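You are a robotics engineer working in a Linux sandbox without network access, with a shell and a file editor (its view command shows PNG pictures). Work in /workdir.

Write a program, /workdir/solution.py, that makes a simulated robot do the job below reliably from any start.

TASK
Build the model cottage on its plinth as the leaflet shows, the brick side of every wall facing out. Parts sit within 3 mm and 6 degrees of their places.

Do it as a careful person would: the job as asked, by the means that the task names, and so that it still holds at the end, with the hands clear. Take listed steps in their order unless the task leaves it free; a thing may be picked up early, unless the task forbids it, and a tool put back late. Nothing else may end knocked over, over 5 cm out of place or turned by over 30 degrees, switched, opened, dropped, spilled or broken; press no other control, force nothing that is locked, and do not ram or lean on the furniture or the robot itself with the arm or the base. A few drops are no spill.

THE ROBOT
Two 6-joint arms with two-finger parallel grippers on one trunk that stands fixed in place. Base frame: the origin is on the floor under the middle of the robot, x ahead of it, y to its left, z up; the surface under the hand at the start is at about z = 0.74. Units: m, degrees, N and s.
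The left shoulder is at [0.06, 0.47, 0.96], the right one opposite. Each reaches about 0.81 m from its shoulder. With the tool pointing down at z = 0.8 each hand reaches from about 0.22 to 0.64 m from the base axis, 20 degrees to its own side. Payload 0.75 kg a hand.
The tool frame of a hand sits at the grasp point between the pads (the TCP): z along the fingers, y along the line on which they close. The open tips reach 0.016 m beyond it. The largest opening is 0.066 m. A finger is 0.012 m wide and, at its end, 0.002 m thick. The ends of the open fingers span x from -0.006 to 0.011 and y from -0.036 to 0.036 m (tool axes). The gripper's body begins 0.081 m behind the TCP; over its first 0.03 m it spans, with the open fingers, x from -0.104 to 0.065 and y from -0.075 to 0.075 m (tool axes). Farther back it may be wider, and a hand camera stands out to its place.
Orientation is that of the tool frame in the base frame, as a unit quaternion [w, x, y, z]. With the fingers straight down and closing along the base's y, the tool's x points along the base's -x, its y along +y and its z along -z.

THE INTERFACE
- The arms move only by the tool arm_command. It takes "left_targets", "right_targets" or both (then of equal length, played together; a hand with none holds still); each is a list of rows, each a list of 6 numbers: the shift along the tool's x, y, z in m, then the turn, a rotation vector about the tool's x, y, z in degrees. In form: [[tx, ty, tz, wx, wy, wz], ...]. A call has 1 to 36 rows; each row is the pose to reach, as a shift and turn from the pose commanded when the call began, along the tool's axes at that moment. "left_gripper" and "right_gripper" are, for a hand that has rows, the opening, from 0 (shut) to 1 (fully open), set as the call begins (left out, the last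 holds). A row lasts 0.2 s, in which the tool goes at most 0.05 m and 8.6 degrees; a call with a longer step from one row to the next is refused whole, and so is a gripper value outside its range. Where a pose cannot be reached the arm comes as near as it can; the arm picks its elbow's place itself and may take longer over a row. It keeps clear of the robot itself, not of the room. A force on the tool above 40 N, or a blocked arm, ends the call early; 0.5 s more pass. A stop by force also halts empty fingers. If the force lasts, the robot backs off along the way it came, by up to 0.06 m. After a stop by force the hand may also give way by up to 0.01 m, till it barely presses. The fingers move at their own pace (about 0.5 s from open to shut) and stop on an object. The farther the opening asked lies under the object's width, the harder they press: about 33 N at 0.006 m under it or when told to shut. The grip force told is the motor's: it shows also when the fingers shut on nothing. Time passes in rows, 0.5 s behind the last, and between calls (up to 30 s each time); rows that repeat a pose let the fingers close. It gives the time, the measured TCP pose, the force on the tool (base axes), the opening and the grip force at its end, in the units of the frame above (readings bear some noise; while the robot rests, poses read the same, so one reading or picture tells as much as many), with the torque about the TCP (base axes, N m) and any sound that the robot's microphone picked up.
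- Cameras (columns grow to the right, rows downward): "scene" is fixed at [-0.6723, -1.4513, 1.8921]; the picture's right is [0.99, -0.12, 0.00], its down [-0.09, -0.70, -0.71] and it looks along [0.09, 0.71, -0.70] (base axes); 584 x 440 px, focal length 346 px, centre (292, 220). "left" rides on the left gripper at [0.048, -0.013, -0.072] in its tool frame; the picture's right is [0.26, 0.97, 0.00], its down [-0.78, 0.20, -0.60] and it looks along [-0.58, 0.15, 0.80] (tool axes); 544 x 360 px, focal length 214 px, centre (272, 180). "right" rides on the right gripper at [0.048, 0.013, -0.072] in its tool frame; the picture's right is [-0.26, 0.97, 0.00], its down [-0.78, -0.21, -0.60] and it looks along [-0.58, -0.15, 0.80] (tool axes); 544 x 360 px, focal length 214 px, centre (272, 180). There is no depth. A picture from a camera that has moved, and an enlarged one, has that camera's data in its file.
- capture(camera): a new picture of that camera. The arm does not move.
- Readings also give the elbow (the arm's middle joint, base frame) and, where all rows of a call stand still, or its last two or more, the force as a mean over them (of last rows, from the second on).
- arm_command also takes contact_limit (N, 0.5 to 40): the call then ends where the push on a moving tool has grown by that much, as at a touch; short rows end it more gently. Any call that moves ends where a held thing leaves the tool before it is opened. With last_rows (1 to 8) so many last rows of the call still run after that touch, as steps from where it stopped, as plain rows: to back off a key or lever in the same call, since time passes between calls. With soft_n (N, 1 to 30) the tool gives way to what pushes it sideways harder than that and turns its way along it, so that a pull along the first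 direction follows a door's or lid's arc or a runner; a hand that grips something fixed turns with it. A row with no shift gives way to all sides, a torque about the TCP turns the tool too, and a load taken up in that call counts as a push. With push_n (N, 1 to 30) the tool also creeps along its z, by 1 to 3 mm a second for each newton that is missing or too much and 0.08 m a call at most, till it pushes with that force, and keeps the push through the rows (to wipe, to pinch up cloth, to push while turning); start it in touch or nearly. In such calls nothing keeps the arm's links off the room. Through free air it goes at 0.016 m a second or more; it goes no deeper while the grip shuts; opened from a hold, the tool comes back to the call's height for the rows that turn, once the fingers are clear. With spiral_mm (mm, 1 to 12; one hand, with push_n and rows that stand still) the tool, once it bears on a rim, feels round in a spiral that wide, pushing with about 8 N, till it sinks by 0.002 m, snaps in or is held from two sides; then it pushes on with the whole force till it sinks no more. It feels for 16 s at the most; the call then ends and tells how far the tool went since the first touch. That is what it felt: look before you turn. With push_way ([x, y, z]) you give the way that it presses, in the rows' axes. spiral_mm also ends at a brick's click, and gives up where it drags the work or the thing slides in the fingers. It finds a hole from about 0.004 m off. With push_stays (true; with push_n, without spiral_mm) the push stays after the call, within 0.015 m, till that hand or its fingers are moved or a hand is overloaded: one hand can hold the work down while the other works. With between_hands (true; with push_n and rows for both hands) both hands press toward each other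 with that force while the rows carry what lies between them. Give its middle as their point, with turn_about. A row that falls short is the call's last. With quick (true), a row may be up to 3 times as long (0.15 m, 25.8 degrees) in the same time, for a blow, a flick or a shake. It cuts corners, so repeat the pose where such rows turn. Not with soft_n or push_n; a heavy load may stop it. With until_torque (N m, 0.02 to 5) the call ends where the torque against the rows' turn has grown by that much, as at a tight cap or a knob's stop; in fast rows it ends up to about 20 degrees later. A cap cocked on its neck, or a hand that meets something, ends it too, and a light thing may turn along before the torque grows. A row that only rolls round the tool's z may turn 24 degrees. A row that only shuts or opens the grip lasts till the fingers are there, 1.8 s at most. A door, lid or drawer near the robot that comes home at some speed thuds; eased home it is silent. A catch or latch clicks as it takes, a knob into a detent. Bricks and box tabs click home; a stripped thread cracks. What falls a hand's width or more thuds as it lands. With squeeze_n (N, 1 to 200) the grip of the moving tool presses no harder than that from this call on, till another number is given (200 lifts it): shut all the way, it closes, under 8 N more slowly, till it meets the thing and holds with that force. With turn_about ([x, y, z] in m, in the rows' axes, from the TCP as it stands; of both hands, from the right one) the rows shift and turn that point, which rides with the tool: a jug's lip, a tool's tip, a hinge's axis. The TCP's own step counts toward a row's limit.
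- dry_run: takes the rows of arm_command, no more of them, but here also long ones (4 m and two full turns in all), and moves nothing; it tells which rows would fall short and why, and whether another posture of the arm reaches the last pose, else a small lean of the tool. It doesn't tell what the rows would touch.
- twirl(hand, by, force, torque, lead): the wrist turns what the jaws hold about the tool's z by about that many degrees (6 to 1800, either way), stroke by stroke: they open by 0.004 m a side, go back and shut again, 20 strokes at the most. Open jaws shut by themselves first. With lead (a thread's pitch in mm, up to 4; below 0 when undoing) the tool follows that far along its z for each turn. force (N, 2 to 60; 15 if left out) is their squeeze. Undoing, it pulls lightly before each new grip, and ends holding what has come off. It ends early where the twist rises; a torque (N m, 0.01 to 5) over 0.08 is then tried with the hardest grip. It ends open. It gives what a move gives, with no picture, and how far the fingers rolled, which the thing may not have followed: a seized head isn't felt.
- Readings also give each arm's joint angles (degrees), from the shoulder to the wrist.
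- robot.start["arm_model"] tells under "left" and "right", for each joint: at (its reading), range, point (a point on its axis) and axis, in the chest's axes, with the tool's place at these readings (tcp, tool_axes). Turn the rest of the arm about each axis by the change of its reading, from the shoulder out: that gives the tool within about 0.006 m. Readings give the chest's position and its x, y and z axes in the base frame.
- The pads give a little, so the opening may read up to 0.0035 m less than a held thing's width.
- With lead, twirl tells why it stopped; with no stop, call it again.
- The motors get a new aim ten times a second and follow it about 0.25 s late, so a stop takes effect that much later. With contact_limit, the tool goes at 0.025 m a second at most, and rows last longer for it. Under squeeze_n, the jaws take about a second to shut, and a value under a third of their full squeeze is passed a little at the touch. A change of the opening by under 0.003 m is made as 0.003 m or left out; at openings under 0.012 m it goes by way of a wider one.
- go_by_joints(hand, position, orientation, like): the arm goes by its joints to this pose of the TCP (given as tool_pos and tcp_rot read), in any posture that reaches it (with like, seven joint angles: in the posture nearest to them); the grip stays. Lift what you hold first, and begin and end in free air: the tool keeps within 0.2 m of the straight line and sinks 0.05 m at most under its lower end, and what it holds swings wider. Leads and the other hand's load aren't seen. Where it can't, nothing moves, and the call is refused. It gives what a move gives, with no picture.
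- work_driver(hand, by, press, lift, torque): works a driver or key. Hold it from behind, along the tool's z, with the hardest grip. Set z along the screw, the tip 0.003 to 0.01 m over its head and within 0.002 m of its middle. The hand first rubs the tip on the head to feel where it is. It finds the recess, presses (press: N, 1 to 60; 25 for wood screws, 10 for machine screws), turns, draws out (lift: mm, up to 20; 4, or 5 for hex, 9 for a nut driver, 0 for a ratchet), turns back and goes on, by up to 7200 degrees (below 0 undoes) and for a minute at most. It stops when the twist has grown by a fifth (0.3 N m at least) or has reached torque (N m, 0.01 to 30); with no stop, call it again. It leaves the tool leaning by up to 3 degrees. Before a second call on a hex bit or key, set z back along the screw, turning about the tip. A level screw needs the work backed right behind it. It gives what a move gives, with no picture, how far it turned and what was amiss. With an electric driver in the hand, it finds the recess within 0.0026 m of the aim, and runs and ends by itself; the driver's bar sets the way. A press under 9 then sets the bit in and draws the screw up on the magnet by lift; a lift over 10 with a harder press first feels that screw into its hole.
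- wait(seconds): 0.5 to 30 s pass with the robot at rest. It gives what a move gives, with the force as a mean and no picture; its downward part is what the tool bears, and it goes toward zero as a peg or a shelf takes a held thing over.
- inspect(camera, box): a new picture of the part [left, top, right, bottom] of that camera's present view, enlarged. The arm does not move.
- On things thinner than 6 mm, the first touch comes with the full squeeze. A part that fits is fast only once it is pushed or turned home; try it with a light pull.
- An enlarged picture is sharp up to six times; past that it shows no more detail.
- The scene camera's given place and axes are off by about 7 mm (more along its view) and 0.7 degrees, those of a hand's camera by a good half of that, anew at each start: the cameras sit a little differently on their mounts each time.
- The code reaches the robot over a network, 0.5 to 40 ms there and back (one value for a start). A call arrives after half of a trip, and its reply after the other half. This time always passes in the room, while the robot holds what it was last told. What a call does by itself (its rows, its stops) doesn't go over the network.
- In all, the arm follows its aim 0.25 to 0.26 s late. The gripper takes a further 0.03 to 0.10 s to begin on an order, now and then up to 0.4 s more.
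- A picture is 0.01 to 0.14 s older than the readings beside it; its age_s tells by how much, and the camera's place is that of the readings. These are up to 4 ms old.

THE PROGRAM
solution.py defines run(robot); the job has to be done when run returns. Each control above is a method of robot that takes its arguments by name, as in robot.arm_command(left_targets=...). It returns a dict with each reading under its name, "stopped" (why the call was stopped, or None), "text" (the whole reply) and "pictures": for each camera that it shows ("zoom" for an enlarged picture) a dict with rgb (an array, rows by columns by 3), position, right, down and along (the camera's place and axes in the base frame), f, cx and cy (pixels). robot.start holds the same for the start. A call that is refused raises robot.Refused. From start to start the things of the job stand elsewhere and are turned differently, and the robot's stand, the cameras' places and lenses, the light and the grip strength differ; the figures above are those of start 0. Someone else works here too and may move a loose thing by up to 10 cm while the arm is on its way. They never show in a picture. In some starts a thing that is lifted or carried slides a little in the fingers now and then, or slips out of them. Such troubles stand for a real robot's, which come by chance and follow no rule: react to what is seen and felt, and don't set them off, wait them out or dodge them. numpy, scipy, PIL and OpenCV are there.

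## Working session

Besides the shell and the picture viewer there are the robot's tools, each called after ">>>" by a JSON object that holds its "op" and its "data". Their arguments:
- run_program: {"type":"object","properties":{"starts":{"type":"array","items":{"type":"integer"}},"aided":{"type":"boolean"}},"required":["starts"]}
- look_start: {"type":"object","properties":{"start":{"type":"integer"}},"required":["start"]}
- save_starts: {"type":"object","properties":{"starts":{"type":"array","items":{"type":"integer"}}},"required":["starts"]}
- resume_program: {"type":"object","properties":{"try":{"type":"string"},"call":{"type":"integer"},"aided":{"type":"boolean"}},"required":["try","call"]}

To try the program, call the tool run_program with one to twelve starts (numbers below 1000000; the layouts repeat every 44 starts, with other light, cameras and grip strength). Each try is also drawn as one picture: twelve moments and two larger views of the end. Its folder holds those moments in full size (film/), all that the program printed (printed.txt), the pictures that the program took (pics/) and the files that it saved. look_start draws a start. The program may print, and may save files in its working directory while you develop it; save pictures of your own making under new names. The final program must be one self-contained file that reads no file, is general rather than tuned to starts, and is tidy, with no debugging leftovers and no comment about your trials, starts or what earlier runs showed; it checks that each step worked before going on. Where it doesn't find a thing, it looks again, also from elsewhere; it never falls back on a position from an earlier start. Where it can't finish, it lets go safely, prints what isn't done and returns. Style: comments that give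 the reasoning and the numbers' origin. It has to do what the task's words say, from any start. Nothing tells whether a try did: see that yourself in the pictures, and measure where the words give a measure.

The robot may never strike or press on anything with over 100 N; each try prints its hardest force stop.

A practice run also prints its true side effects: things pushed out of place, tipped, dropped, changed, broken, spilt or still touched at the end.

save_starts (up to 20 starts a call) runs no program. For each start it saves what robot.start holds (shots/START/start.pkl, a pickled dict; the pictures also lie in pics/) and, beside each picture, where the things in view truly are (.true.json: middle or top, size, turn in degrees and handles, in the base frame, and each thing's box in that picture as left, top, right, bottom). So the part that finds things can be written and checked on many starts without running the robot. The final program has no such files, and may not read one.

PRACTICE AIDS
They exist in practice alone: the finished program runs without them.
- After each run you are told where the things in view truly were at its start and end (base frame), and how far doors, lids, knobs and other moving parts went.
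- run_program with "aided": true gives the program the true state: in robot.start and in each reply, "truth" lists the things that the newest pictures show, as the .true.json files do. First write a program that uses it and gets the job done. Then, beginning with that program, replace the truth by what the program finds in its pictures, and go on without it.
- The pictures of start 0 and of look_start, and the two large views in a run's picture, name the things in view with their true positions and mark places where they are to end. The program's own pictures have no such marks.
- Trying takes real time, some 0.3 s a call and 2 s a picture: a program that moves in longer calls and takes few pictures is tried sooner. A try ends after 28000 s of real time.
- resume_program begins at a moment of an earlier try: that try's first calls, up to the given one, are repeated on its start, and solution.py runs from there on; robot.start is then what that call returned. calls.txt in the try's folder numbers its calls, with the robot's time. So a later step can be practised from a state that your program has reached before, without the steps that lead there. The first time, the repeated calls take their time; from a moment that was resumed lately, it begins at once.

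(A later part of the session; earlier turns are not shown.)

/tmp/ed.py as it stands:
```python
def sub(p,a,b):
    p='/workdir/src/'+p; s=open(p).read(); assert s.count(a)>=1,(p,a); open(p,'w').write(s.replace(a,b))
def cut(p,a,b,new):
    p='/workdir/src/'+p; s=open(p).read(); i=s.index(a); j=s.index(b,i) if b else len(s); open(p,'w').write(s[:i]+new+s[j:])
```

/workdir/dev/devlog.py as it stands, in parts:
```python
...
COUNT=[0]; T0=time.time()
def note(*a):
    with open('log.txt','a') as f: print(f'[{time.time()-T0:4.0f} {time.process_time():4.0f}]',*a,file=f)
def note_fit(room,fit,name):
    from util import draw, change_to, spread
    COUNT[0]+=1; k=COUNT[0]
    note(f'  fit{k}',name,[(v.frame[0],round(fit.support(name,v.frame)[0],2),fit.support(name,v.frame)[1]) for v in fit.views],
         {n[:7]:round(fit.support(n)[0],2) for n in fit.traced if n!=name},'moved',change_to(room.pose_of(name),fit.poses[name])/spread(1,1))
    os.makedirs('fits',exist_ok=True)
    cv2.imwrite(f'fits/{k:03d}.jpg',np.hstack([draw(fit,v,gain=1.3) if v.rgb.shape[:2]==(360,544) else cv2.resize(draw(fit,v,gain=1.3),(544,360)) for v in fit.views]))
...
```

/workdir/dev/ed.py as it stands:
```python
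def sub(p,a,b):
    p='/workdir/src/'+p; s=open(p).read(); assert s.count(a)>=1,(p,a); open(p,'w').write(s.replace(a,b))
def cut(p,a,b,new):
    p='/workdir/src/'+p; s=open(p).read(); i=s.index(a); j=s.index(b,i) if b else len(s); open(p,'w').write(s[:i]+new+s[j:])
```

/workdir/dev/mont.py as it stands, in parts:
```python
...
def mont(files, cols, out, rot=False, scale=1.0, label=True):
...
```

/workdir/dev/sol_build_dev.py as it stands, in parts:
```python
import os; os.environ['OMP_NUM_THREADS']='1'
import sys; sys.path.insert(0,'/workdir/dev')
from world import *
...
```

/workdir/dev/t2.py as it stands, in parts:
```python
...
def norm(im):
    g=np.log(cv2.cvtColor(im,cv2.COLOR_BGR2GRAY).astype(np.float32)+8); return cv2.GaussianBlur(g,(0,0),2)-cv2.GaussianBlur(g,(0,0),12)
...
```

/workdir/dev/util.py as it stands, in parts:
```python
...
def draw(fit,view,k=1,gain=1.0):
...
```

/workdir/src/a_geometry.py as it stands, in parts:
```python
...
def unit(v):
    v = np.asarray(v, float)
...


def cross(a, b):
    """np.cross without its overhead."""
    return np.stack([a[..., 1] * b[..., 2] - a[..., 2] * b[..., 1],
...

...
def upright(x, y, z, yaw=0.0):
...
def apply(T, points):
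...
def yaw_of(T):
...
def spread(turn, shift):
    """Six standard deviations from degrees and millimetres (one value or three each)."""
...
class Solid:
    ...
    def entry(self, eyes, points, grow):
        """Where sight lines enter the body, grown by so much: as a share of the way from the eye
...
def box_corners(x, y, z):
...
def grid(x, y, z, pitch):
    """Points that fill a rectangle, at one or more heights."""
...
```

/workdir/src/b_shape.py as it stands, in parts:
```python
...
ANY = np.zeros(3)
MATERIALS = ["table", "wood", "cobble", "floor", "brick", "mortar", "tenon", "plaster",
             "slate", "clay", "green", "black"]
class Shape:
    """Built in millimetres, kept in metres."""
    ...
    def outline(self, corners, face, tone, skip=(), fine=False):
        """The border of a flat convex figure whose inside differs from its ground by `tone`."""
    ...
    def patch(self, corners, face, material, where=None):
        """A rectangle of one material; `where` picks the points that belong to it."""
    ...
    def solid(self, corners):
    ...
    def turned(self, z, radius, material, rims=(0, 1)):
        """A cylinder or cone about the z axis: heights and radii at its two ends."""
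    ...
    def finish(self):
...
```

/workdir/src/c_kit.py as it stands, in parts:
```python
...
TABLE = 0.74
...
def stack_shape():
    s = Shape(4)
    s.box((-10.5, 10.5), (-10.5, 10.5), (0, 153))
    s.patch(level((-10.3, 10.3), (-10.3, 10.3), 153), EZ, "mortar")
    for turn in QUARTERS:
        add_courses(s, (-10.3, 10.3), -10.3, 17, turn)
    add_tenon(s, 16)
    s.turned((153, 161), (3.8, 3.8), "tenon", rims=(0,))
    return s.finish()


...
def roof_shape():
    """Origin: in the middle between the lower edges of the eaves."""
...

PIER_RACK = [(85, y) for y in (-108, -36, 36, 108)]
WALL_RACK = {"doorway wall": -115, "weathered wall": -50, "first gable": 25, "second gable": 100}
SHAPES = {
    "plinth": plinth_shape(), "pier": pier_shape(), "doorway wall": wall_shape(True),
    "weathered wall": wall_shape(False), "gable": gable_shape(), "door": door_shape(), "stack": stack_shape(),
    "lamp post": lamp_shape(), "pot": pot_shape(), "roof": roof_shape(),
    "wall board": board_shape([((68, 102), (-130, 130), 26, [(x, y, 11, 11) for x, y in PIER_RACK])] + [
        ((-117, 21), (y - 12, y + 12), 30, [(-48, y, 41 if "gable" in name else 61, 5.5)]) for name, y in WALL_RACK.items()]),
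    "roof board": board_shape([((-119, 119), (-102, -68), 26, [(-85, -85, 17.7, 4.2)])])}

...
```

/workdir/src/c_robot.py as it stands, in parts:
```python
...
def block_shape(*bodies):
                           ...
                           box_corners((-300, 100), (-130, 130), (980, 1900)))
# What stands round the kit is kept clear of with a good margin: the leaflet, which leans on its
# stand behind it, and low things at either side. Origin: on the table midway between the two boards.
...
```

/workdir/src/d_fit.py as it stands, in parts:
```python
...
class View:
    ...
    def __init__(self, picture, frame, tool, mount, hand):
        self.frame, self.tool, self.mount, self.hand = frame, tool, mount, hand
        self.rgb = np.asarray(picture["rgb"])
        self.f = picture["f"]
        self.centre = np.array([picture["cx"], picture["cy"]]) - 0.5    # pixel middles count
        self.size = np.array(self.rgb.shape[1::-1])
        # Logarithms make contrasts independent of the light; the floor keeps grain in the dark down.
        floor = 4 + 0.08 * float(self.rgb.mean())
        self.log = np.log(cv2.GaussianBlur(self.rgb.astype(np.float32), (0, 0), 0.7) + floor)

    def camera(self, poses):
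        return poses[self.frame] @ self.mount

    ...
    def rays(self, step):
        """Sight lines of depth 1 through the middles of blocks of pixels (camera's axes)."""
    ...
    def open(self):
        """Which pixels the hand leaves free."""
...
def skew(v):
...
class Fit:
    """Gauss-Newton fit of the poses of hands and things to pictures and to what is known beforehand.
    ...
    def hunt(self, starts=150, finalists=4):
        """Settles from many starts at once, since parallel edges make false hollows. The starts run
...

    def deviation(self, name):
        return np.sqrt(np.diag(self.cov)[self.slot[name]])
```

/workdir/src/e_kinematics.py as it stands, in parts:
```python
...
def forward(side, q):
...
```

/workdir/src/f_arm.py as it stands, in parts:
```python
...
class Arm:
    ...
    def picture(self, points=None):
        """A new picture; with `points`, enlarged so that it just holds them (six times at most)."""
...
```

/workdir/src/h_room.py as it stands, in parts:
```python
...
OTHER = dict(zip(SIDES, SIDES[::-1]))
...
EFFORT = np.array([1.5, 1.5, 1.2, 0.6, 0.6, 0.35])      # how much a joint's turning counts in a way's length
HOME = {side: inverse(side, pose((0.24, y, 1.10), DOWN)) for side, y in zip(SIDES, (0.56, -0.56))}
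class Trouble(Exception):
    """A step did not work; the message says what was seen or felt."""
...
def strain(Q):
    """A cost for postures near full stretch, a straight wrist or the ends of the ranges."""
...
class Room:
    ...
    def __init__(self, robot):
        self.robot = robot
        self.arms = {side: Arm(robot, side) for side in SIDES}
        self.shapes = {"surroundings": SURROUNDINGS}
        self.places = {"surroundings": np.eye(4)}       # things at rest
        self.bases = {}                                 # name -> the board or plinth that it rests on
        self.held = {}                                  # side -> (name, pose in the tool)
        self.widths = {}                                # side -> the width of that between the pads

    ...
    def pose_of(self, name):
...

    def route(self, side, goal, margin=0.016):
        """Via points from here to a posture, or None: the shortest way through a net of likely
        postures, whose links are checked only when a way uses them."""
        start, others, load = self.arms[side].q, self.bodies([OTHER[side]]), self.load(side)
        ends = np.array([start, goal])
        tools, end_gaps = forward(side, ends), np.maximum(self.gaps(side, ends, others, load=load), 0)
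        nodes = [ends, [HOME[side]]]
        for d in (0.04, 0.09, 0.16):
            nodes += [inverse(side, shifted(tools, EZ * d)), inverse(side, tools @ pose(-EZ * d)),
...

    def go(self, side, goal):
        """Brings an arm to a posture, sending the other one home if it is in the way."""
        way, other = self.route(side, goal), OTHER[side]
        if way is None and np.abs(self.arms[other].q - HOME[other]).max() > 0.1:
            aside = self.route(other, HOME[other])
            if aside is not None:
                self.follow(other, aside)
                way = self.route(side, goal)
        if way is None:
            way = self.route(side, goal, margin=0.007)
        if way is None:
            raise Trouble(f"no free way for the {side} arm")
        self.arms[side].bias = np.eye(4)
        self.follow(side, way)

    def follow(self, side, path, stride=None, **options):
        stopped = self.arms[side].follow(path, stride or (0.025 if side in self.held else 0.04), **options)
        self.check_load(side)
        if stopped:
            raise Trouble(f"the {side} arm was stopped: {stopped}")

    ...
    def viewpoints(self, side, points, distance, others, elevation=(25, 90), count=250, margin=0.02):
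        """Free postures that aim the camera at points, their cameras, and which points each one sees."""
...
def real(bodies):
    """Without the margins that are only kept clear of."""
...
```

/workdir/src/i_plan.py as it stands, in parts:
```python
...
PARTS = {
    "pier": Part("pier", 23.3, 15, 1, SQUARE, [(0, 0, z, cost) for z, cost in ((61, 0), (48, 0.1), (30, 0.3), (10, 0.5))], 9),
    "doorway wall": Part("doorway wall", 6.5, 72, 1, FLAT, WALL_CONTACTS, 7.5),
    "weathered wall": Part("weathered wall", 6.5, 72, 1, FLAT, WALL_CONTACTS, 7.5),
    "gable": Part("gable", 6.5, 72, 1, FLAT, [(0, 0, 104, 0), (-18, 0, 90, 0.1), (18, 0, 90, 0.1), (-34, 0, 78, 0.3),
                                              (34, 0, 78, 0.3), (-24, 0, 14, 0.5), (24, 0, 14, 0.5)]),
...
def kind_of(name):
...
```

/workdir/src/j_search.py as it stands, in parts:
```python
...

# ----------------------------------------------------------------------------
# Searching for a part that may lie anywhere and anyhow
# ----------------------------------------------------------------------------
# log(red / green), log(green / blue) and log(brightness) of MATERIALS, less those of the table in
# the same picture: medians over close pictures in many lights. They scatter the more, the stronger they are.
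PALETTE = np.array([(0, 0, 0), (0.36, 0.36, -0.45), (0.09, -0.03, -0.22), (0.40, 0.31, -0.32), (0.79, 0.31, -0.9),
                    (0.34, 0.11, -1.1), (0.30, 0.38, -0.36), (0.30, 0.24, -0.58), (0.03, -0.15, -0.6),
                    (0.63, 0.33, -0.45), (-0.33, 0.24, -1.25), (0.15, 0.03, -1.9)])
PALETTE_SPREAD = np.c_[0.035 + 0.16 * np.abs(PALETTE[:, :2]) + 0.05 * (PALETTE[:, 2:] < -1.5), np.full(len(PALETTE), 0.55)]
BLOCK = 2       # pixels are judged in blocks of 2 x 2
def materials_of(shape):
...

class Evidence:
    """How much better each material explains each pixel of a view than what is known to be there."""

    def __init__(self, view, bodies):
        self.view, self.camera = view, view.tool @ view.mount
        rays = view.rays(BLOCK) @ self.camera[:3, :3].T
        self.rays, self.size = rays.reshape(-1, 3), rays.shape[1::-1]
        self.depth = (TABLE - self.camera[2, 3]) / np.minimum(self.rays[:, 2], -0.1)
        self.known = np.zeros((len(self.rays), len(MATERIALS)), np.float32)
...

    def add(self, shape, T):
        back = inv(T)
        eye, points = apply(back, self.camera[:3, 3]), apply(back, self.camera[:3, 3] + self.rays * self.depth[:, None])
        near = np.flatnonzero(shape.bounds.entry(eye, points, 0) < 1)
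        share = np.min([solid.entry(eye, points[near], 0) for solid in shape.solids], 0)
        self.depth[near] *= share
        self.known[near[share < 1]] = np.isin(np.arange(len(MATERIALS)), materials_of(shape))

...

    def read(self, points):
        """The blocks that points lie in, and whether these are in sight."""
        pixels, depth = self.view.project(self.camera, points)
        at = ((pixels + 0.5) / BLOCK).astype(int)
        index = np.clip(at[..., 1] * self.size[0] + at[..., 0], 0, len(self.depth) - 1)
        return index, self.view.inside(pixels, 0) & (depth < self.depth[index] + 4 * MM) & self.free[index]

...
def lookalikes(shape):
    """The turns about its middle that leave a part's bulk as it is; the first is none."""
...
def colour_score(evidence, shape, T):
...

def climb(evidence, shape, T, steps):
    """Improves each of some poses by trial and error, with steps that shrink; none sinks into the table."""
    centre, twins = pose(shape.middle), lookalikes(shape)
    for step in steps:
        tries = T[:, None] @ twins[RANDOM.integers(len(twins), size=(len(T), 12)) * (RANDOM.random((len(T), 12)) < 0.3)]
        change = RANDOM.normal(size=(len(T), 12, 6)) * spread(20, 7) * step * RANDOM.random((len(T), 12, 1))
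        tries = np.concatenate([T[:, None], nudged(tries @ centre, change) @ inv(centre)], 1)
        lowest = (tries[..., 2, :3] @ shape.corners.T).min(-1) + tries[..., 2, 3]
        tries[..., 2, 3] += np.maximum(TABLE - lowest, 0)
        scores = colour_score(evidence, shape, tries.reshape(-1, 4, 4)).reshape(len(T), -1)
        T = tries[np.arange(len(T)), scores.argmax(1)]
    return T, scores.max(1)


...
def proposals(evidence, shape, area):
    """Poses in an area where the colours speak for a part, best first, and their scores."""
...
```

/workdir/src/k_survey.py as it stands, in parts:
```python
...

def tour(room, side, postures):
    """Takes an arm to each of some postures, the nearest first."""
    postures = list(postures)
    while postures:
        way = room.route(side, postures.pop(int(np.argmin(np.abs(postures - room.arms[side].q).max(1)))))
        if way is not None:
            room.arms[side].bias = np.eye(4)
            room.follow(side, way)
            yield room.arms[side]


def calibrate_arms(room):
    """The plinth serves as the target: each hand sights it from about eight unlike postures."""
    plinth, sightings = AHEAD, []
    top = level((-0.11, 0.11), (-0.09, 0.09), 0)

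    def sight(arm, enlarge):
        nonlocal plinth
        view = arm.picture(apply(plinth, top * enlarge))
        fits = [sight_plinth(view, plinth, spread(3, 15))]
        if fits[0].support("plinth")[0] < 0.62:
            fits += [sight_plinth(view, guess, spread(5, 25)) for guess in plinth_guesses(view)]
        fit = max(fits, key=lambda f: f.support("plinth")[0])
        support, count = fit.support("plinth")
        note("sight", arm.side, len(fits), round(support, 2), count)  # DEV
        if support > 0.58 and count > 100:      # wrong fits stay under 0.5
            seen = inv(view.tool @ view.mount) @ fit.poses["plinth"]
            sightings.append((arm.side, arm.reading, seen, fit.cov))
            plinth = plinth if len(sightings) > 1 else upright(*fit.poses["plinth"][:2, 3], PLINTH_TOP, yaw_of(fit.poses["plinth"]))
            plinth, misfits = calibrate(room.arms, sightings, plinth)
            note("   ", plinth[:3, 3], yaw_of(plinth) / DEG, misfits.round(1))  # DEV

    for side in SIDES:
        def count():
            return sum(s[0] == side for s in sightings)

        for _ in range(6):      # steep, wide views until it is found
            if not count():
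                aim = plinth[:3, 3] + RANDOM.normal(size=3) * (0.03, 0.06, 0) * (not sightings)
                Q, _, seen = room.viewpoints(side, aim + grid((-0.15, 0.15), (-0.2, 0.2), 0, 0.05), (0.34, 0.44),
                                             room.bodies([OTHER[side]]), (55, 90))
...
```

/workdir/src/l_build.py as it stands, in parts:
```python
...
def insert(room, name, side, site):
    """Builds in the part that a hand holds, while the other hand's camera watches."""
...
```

```bash
cd /workdir/dev; python - <<'E'
from ed import *
# kit: leaflet, spigot
sub('c_kit.py','''    s.turned((153, 161), (3.8, 3.8), "tenon", rims=(0,))
''','''    s.turned((153, 161.5), (3.8, 3.8), "tenon", rims=(0,))
    s.turned((161.5, 163), (3.8, 2.4), "tenon", rims=(1,))
''')
sub('c_kit.py','''PIER_RACK = [''','''def leaflet_shape():
    """A card that leans back by 35 degrees, and the room of its stand. Origin: on the table under the middle."""
    s = Shape(10)
    card = np.array([(-210, -94, 0), (210, -94, 0), (210, 92, 266), (-210, 92, 266)])
    s.outline(card, (0, -266, 186), ANY)
    s.solid(np.r_[card, box_corners((-210, 210), (130,), (0, 266))])
    for material in MATERIALS:      # its pictures show them all
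        s.patch(card / 100, EZ, material)
    return s.finish()


PIER_RACK = [''')
sub('c_kit.py','''"roof": roof_shape(),
''','''"roof": roof_shape(), "leaflet": leaflet_shape(),
''')
cut('c_robot.py','# What stands round the kit',None,'''# Until the kit has been looked at, or while a part is missing, the hands stay over the tallest part
# (the stack on the plinth), and farther out over the leaflet.
UNKNOWN = block_shape(box_corners((200, 900), (-700, 700), (700, 930)), box_corners((700, 900), (-400, 400), (700, 1020)))
# Other things lie beyond the boards at either side. Origin: on the table midway between the boards.
OUTSKIRTS = block_shape(box_corners((-150, 480), (-800, -440), (0, 50)), box_corners((-150, 480), (520, 800), (0, 50)))
''')
sub('d_fit.py','''        self.frame, self.tool, self.mount, self.hand = frame, tool, mount, hand
''','''        self.frame, self.tool, self.mount, self.hand = frame, tool, mount, hand
        self.slack = HAND_SLACK
''')
sub('d_fit.py','''# ----------------------------------------------------------------------------


class View:''','''# ----------------------------------------------------------------------------
HAND_SLACK = spread(0.4, 2)     # what calibration leaves of a hand's error


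class View:''')
sub('d_fit.py','''    def camera(self, poses):''','''    def kept(self):
        """Gives the picture a frame of its own, so that the arm may move on."""
        self.frame = id(self)
        return self

    def camera(self, poses):''')
cut('d_fit.py','    def deviation(',None,'''    def doubt(self, name, other, point):
        """The largest standard deviation of one thing's place against another's, at a point."""
        J = np.zeros((3, len(self.cov)))
        for frame, sign in ((name, 1), (other, -1)):
            J[:, self.slot[frame]] = sign * np.c_[-skew(point - self.poses[frame][:3, 3]), np.eye(3)]
        return np.sqrt(np.linalg.eigvalsh(J @ self.cov @ J.T).max())
''')
sub('h_room.py','''        self.held = {}   ''','''        self.built = {}                                 # name -> its place on the plinth
        self.lost = {}                                  # name -> where it was last
        self.held = {}   ''')
sub('h_room.py','''    def follow(self, side, path, stride=None''','''    def visit(self, side, posture):
        """Brings an arm to a posture if the way is free as things stand, and tells whether it was."""
        way = self.route(side, posture)
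        if way is not None:
            self.arms[side].bias = np.eye(4)
            self.follow(side, way)
        return way is not None

    def follow(self, side, path, stride=None''')
cut('h_room.py','    def go(self','    def visit','''    def go(self, side, goal):
        """Brings an arm to a posture, sending the other one home if it is in the way."""
        other = OTHER[side]
        if not (self.visit(side, goal) or self.visit(other, HOME[other]) and self.visit(side, goal)
                or self.visit(side, goal, margin=0.007)):
            raise Trouble(f"no free way for the {side} arm")

''')
sub('h_room.py','''    def visit(self, side, posture):''','''    def visit(self, side, posture, margin=0.016):''')
sub('h_room.py','''        way = self.route(side, posture)
''','''        if np.abs(self.arms[side].q - posture).max() < 0.01:
            return True
        way = self.route(side, posture, margin)
''')
sub('h_room.py','def route(self, side, goal, margin=0.016):','def route(self, side, goal, margin):')
E
cat > ../src/j_look.py <<'E'
from i_plan import *  # DEV
from g_plinth import *  # DEV
from devlog import *  # DEV

# ----------------------------------------------------------------------------
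# Measuring known things with the hands' cameras
# ----------------------------------------------------------------------------
BASES = ("plinth", "wall board", "roof board")
BASE_SLACK = spread((0.05, 0.05, 0.4), (1.5, 1.5, 0.2))     # they slide a little when pressed on
REST_SLACK = spread(1, 0.7)                         # of a thing that has been measured and left alone
ROOF_SLACK = spread(1, (2.5, 0.7, 0.7))             # nothing but the loose stack holds it along its ridge
LOOSE_SLACK = spread(2, 2)                          # of a thing about to be measured
GRIP_SLACK = spread((1.5, 4, 1.5), (2.5, 0.8, 2.5))     # tool axes: the pads fix only what they close on
SEEN = 0.45     # a fit that is right has a support of 0.6 and more, a wrong one mostly under 0.4


def put(room, name, T, base=None):
    room.shapes[name], room.places[name] = SHAPES[kind_of(name)], T
    room.lost.pop(name, None)
    room.bases.pop(name, None)
    if base:
        room.bases[name] = base


def take_away(room, name):
    for known in (room.places, room.bases, room.built):
        known.pop(name, None)


def lose(room, name):
    room.lost[name] = room.pose_of(name)
    room.held.pop(room.holder(name), None)
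    take_away(room, name)


def middle_of(room, name):
    return apply(room.pose_of(name), room.shapes[name].middle)


def neighbours(room, point, without=(), reach=0.1, count=3):
    """The parts at rest that are nearest to a point and the boards under them, as landmarks."""
    away = {name: np.linalg.norm(middle_of(room, name) - point) for name in room.places
            if name not in without and any(kind in name for kind in PARTS)}
    near = [name for name in sorted(away, key=away.get)[:count] if away[name] < reach]
    return near + sorted({room.bases[name] for name in [*near, *without] if name in room.bases})


def measure(room, views, name, slack, landmarks=(), guess=None):
    """Fits a thing, the hands and some landmarks round it to pictures."""
    bodies = real(room.bodies(SIDES if any(view.frame in SIDES for view in views) else ()))
    poses, priors, holder = {n: T for n, _, T in bodies}, {}, room.holder(name)
    if holder:
        priors[holder] = None, forward(holder, room.arms[holder].q), HAND_SLACK
    for view in views:
        priors[view.frame] = None, view.tool, view.slack
        poses.setdefault(view.frame, view.tool)
    for other in landmarks:
        base = room.bases.get(other)
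        rest = BASE_SLACK if other in BASES else ROOF_SLACK if other == "roof" else REST_SLACK
        priors[other] = base, inv(poses[base]) @ poses[other] if base else poses[other], rest
    poses[name] = poses[name] if guess is None else guess
    if holder:     # the slack is given in the tool's axes
        turn = np.kron(np.eye(2), (inv(poses[name]) @ poses[holder])[:3, :3])
        slack = np.sqrt(turn ** 2 @ slack ** 2)
    parent = holder or room.bases.get(name)
    priors[name] = parent, inv(poses[parent]) @ poses[name] if parent else poses[name], slack
    return Fit(views, poses, priors, {n: shape for n, shape, _ in bodies}, [name, *landmarks], 250).hunt()


def adopt(room, fit, name):
    """Takes over what a fit found for a thing, the hands and the bases. What rests on a base goes
    with it; built parts count as being in their places, lest errors add up."""
    for base in set(BASES) & set(fit.priors):
        T, before = fit.poses[base], inv(room.places[base])
        T = upright(T[0, 3], T[1, 3], room.places[base][2, 3], yaw_of(T))
        for other in [base] + [n for n in room.bases if room.bases[n] == base]:
            room.places[other] = T @ before @ room.places[other]
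    for side in set(SIDES) & set(fit.priors):
        room.arms[side].bias = fit.poses[side] @ inv(forward(side, room.arms[side].q))
    if room.holder(name):
        room.held[room.holder(name)] = name, inv(fit.poses[room.holder(name)]) @ fit.poses[name]
    elif name not in BASES and name not in room.built:
        room.places[name] = fit.poses[name]


def surround(room, name, by=0.015):
    """The corners of a box round a thing."""
    shape = room.shapes[name]
    return apply(room.pose_of(name), shape.bounds.corners + by * np.sign(shape.bounds.corners - shape.middle))


def recognise(room, views, name, slack, landmarks):
    """The fit of a thing that is about where it is expected, or None."""
    for factor in (1, 3):
        fit = measure(room, views, name, slack * factor, landmarks)
        support, count = fit.support(name)
        note_fit(room, fit, name)  # DEV
        if support > SEEN and count >= 12:
            return fit
    return None


def look(room, sides, name, slack, landmarks=()):
    """Measures a thing with the cameras as they stand; tells whether it was where it is expected."""
    fit = recognise(room, [room.arms[side].picture(surround(room, name)) for side in sides], name, slack, landmarks)
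    if fit:
        adopt(room, fit, name)
    return fit is not None


def skin(room, name, near=None, count=40):
    """Some points just off a thing's faces, all over it or on its third nearest to a point, and their normals."""
    T, patches = room.pose_of(name), room.shapes[name].patches
    if near is not None:
        patches = patches[np.argsort(np.linalg.norm(apply(T, patches[:, :3]) - near, axis=1))[:len(patches) // 3]]
    patches = patches[RANDOM.permutation(len(patches))[:count]]
    return apply(T, patches[:, :3] + 2 * MM * patches[:, 3:6]), patches[:, 3:6] @ T[:3, :3].T


def watch(room, side, groups, others, taken):
    """Brings a camera to where it sees the most of each group (points, normals, weight), and
    from another side than the cameras `taken`."""
    points, normals = (np.concatenate([group[k] for group in groups]) for k in (0, 1))
    middle = groups[0][0].mean(0)
    Q, cameras, free = room.viewpoints(side, points, (0.19, 0.33), others, (8, 60), margin=0.025)
    sight = cameras[:, None, :3, 3] - points
    shown = free * np.sqrt(np.maximum((unit(sight) * normals).sum(2), 0)) / np.linalg.norm(sight, axis=2)
    score = -0.3 * strain(Q) - 0.05 * np.linalg.norm((Q - room.arms[side].q) * EFFORT, axis=1)
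    for part, (_, _, weight) in zip(np.split(shown, np.cumsum([len(g[0]) for g in groups]), 1), groups):
        score += weight * np.log(part.mean(1) + 0.02)
    for eye in taken:
        score += 0.7 * np.log(np.linalg.norm(cross(unit(cameras[:, :3, 3] - middle), unit(eye - middle)), axis=1) + 0.05)
    if not any(room.visit(side, q) for q in Q[np.argsort(-score)[:8]]):
        raise Trouble(f"no place for the {side} hand to watch from")


def observe(room, side, name, slack, anchor, point, way=(), move=True):
    """Measures a part against the anchor that it is to meet at a point, with the camera of the hand
    that handles it and with the other hand's. That one keeps out of the `way` (bodies), and goes on to
    further places while the views disagree or leave a doubt of over 0.6 mm. Returns the fit or None."""
    own, watcher = room.arms[side], room.arms[OTHER[side]]
    near = neighbours(room, point, [name, anchor], 0.12)
    landmarks = list(dict.fromkeys(["plinth", anchor] + [n for n in near if n in room.built]))
    groups = [(*skin(room, name), 1.0), (*skin(room, anchor, point), 0.7)]
    groups += [(*skin(room, n, count=25), 0.6 / len(landmarks)) for n in landmarks]
    scope = np.r_[surround(room, name), groups[1][0]]
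    if name == "roof":
        scope = np.r_[scope, surround(room, "plinth", 0)]
    views, best = [], None
    for _ in range(3):
        if move or views:
            eyes = [(view.tool @ view.mount)[:3, 3] for view in views] or [(own.tool @ own.mount)[:3, 3]]
            views[1:] = [view.kept() for view in views[1:]]
            watch(room, watcher.side, groups, room.bodies([side]) + list(way), eyes)
        views = (views or [own.picture(scope)]) + [watcher.picture(scope)]
        fit = recognise(room, views, name, slack, landmarks)
        if fit:
            best, votes = fit, [fit.support(name, view.frame) for view in views]
            note("   doubt", round(fit.doubt(name, anchor, point) / MM, 2))  # DEV
            if fit.doubt(name, anchor, point) < 0.6 * MM and all(s > SEEN or n < 25 for s, n in votes):
                break
    if best:
        adopt(room, best, name)
    return best
E
cd /workdir; python - <<'E'
import sys; sys.path.insert(0,'/workdir/dev')
from ed import *
cut('j_search.py','class Evidence','    def add(','''def colours_of(view):
    log = cv2.resize(view.log, tuple(view.size // BLOCK), interpolation=cv2.INTER_AREA)
    return log.reshape(-1, 3) @ np.array([[1, 0, 1 / 3], [-1, 1, 1 / 3], [0, -1, 1 / 3]])


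def table_colour(views):
    """The table fills much of a wide picture, and is the least red thing in it."""
    colours = [colours_of(view)[view.open[::BLOCK, ::BLOCK].ravel()] for view in views]
    return np.median([np.median(c[c[:, 0] < np.percentile(c[:, 0], 35)], 0) for c in colours], 0)


class Evidence:
    """How much better each material explains each pixel of a view than what is known to be there."""

    def __init__(self, room, view, table):
        self.view, self.camera = view, view.tool @ view.mount
        self.rays, self.size = view.rays(BLOCK).reshape(-1, 3) @ self.camera[:3, :3].T, view.size // BLOCK
        self.free = view.open[::BLOCK, ::BLOCK].ravel()
        self.depth = (TABLE - self.camera[2, 3]) / np.minimum(self.rays[:, 2], -0.1)
        # The table's near edge lies 0.2 m before the middle of the boards; anything may show beyond it.
        self.known = np.zeros((len(self.rays), len(MATERIALS)), np.float32)
        self.known[self.camera[0, 3] + self.rays[:, 0] * self.depth < room.places["outskirts"][0, 3] - 0.18] = 1
        self.known[:, 0] = 1
        off = (((colours_of(view) - table)[:, None] - PALETTE) / PALETTE_SPREAD) ** 2
        self.likely = (1 + off.sum(2) / 4) ** -3.5 / PALETTE_SPREAD.prod(1)      # Student's t
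        self.add(real(room.bodies(())))

''')
cut('j_search.py','    def add(','    def read(','''    def add(self, bodies):
        for _, shape, T in bodies:
            eye = apply(inv(T), self.camera[:3, 3])
            points = eye + self.rays * self.depth[:, None] @ T[:3, :3]
            near = np.flatnonzero(shape.bounds.entry(eye, points, 0) < 1)
            share = np.min([solid.entry(eye, points[near], 0) for solid in shape.solids], 0)
            self.depth[near] *= share
            self.known[near[share < 1]] = np.isin(np.arange(len(MATERIALS)), materials_of(shape))
        # The borders of known things are unsure by a block, and deep shade may be anywhere.
        known = cv2.dilate(self.known.reshape(*self.size[::-1], -1), np.ones((3, 3), np.uint8)).reshape(self.known.shape)
        known[:, -1] = np.maximum(known[:, -1], 0.3)
        ground = (known * self.likely).max(1, keepdims=True)
        self.odds = np.clip(np.log((self.likely + 1) / (ground + 1)), -3, 3)

''')
sub('j_search.py','''def climb(evidence, shape, T, steps):
    """Improves each of some poses by trial and error, with steps that shrink; none sinks into the table."""''','''def climb(evidence, shape, T, steps, flips=0.3):
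    """Improves each of some poses by trial and error, a share of the trials being lookalikes;
    none sinks into the table."""''')
sub('j_search.py','(RANDOM.random((len(T), 12)) < 0.3)','(RANDOM.random((len(T), 12)) < flips)')
open('/workdir/src/j_search.py','a').write('''

def tour(room, side, postures):
    """Takes an arm to each of some postures that it can get to, the nearest first."""
    postures = list(postures)
    while postures:
        if room.visit(side, postures.pop(int(np.argmin(np.abs(postures - room.arms[side].q).max(1))))):
            yield room.arms[side]


def gather(room, points, count, scope=None):
    """Pictures of `scope` from so many places that together see each of some points from unlike sides."""
    options = [room.viewpoints(side, points, (0.22, 0.45), room.bodies(()), (25, 90), margin=0.025) for side in SIDES]
    sides = np.repeat(SIDES, [len(Q) for Q, _, _ in options])
    Q, cameras, seen = (np.concatenate(each) for each in zip(*options))
    sights = cameras[:, None, :3, 3] - points
    worth = seen / np.linalg.norm(sights, axis=2) * np.exp(-0.2 * strain(Q))[:, None]
    sights, novelty, times, chosen = unit(sights), np.ones(seen.shape), np.zeros(len(points)), []
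    for _ in range(min(count, len(Q))):
        k = (worth * novelty / (1 + times)).sum(1).argmax()
        novelty = np.where(seen[k], np.minimum(novelty, np.linalg.norm(sights - sights[k], axis=2) / (45 * DEG)), novelty)
        times, chosen = times + seen[k], chosen + [k]
    views = []
    for side in SIDES:
        if side in sides[chosen]:
            room.visit(OTHER[side], HOME[OTHER[side]])
            views += [arm.picture(points if scope is None else scope).kept()
                      for arm in tour(room, side, Q[chosen][sides[chosen] == side])]
    if not views:
        raise Trouble("no place to look from")
    return views


def align(room, views, point):
    """Corrects the poses that pictures were taken from by the known things in them."""
    near = [name for name in neighbours(room, point, (), 0.25, 5) if name not in BASES]
    fit = measure(room, views, "plinth", BASE_SLACK, [name for name in BASES[1:] if name in room.places] + near)
    adopt(room, fit, "plinth")
    for view in views:
        view.tool, view.slack = fit.poses[view.frame], HAND_SLACK / 3
    return views


def likeliest(room, views, evidence, name, guesses):
    """Of some poses that differ in which way round a part is, the one that its edges and
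    colours speak for the most; None if its edges are not there at all."""
    shape, found = SHAPES[kind_of(name)], []
    guesses, scores = climb(evidence, shape, guesses, np.geomspace(0.5, 0.15, 8), flips=0)
    for T in guesses[np.argsort(-scores)[:4]]:
        put(room, name, T)
        fit = measure(room, views, name, spread(3, 2.5))
        take_away(room, name)
        found.append((*fit.support(name), colour_score(evidence, shape, fit.poses[name][None])[0], fit))
        if found[0][0] < 0.8 * SEEN:
            break
    support, count, colour, fit = max(found, key=lambda f: f[0] + 0.3 * f[2] / max(scores.max(), 1e-9))
    note("  likeliest", name, fit.poses[name][:3, 3], [f"{f[0]:.2f}/{f[1]}/{f[2]:.0f}" for f in found])  # DEV
    note_views(fit)  # DEV
    return fit.poses[name] if support > SEEN and count >= 30 and colour > 0 else None


def confirm(room, name, T, table):
    """Takes close pictures of a find from three sides; the part's pose, or None."""
    put(room, name, T)
    points, scope = skin(room, name, count=60)[0], surround(room, name, 0.025)
    try:
        views = gather(room, points, 3, scope)
    finally:
        take_away(room, name)
    evidence = [Evidence(room, view, table) for view in views]
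    return likeliest(room, views, evidence, name, T @ lookalikes(SHAPES[kind_of(name)]))


def search(room, names, area, hints=()):
    """Looks for some like parts in an area (x range, y range), first at the poses `hints`."""
    shape, views = SHAPES[kind_of(names[0])], []
    for count in (6, 4):
        points = grid(*area, TABLE + 0.03, np.ptp(area, axis=1).max() / 11)
        views += align(room, gather(room, points, count), points.mean(0))
        table = table_colour(views)
        evidence, misses, hints = [Evidence(room, view, table) for view in views], [], list(hints)
        while len(misses) < 3 and any(name not in room.places for name in names):
            name = next(name for name in names if name not in room.places)
            T, scores = proposals(evidence, shape, area)
            fresh = [k for k in range(len(T)) if all(np.linalg.norm(apply(T[k], shape.middle) - miss) > 0.012 for miss in misses)]
            if not fresh:
                break
            guess = T[fresh[0]]
            T = likeliest(room, views, evidence, name, guess @ lookalikes(shape))
            T = None if T is None else confirm(room, name, T, table)
            if T is None:
                misses.append(apply(guess, shape.middle))
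            else:
                put(room, name, T)
                for e in evidence:
                    e.add([(name, shape, T)])
        if all(name in room.places for name in names):
            return True
    return False
''')
E
cat >> dev/devlog.py <<'E'
def note_views(fit):
    from util import draw
    from mont import mont
    COUNT[0]+=1; os.makedirs('fits',exist_ok=True); note('  views',COUNT[0])
    mont([draw(fit,v,gain=1.2) for v in fit.views],3,f'fits/{COUNT[0]:03d}.jpg')
E
sed -i "s/(v.frame\[0\],round/(str(v.frame)[0],round/" dev/devlog.py
```

```text
(no output)
```

```bash
cd /workdir; ls; wc -l src/*; ls dev; ls runs | tail -12
```

```text
dev
pics
runs
shots
solution.py
src
start0
      0 src/__pycache__
    172 src/a_geometry.py
    113 src/b_shape.py
    292 src/c_kit.py
     39 src/c_robot.py
    281 src/d_fit.py
     71 src/e_kinematics.py
    166 src/f_arm.py
     53 src/g_plinth.py
    208 src/h_room.py
    218 src/i_plan.py
    164 src/j_look.py
    226 src/j_search.py
    105 src/k_survey.py
    153 src/l_build.py
   2261 total
__pycache__
base.py
devlog.py
ed.py
log.txt
mock.py
mont.py
plinth_tex.png
sol_build_dev.py
sv.py
sv2.py
t1.py
t10.py
t11.py
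t12.py
t13.py
t14.py
t15.py
t16.py
t17.py
t18.py
t19.py
t2.py
t20.py
t21.py
t22.py
t23.py
t24.py
t25.py
t26.py
t27.py
t28.py
t29.py
t3.py
t30.py
t31.py
t32.py
t33.py
t34.py
t35.py
t36.py
t37.py
t38.py
t39.py
t4.py
t5.py
t6.py
t7.py
t8.py
t9.py
truth.py
util.py
world.py
024_start0
024_start13
024_start23
024_start30
025_start16
025_start18
025_start24
025_start34
025_start39
025_start40
025_start41
025_start6wc: src/__pycache__: Is a directory
```

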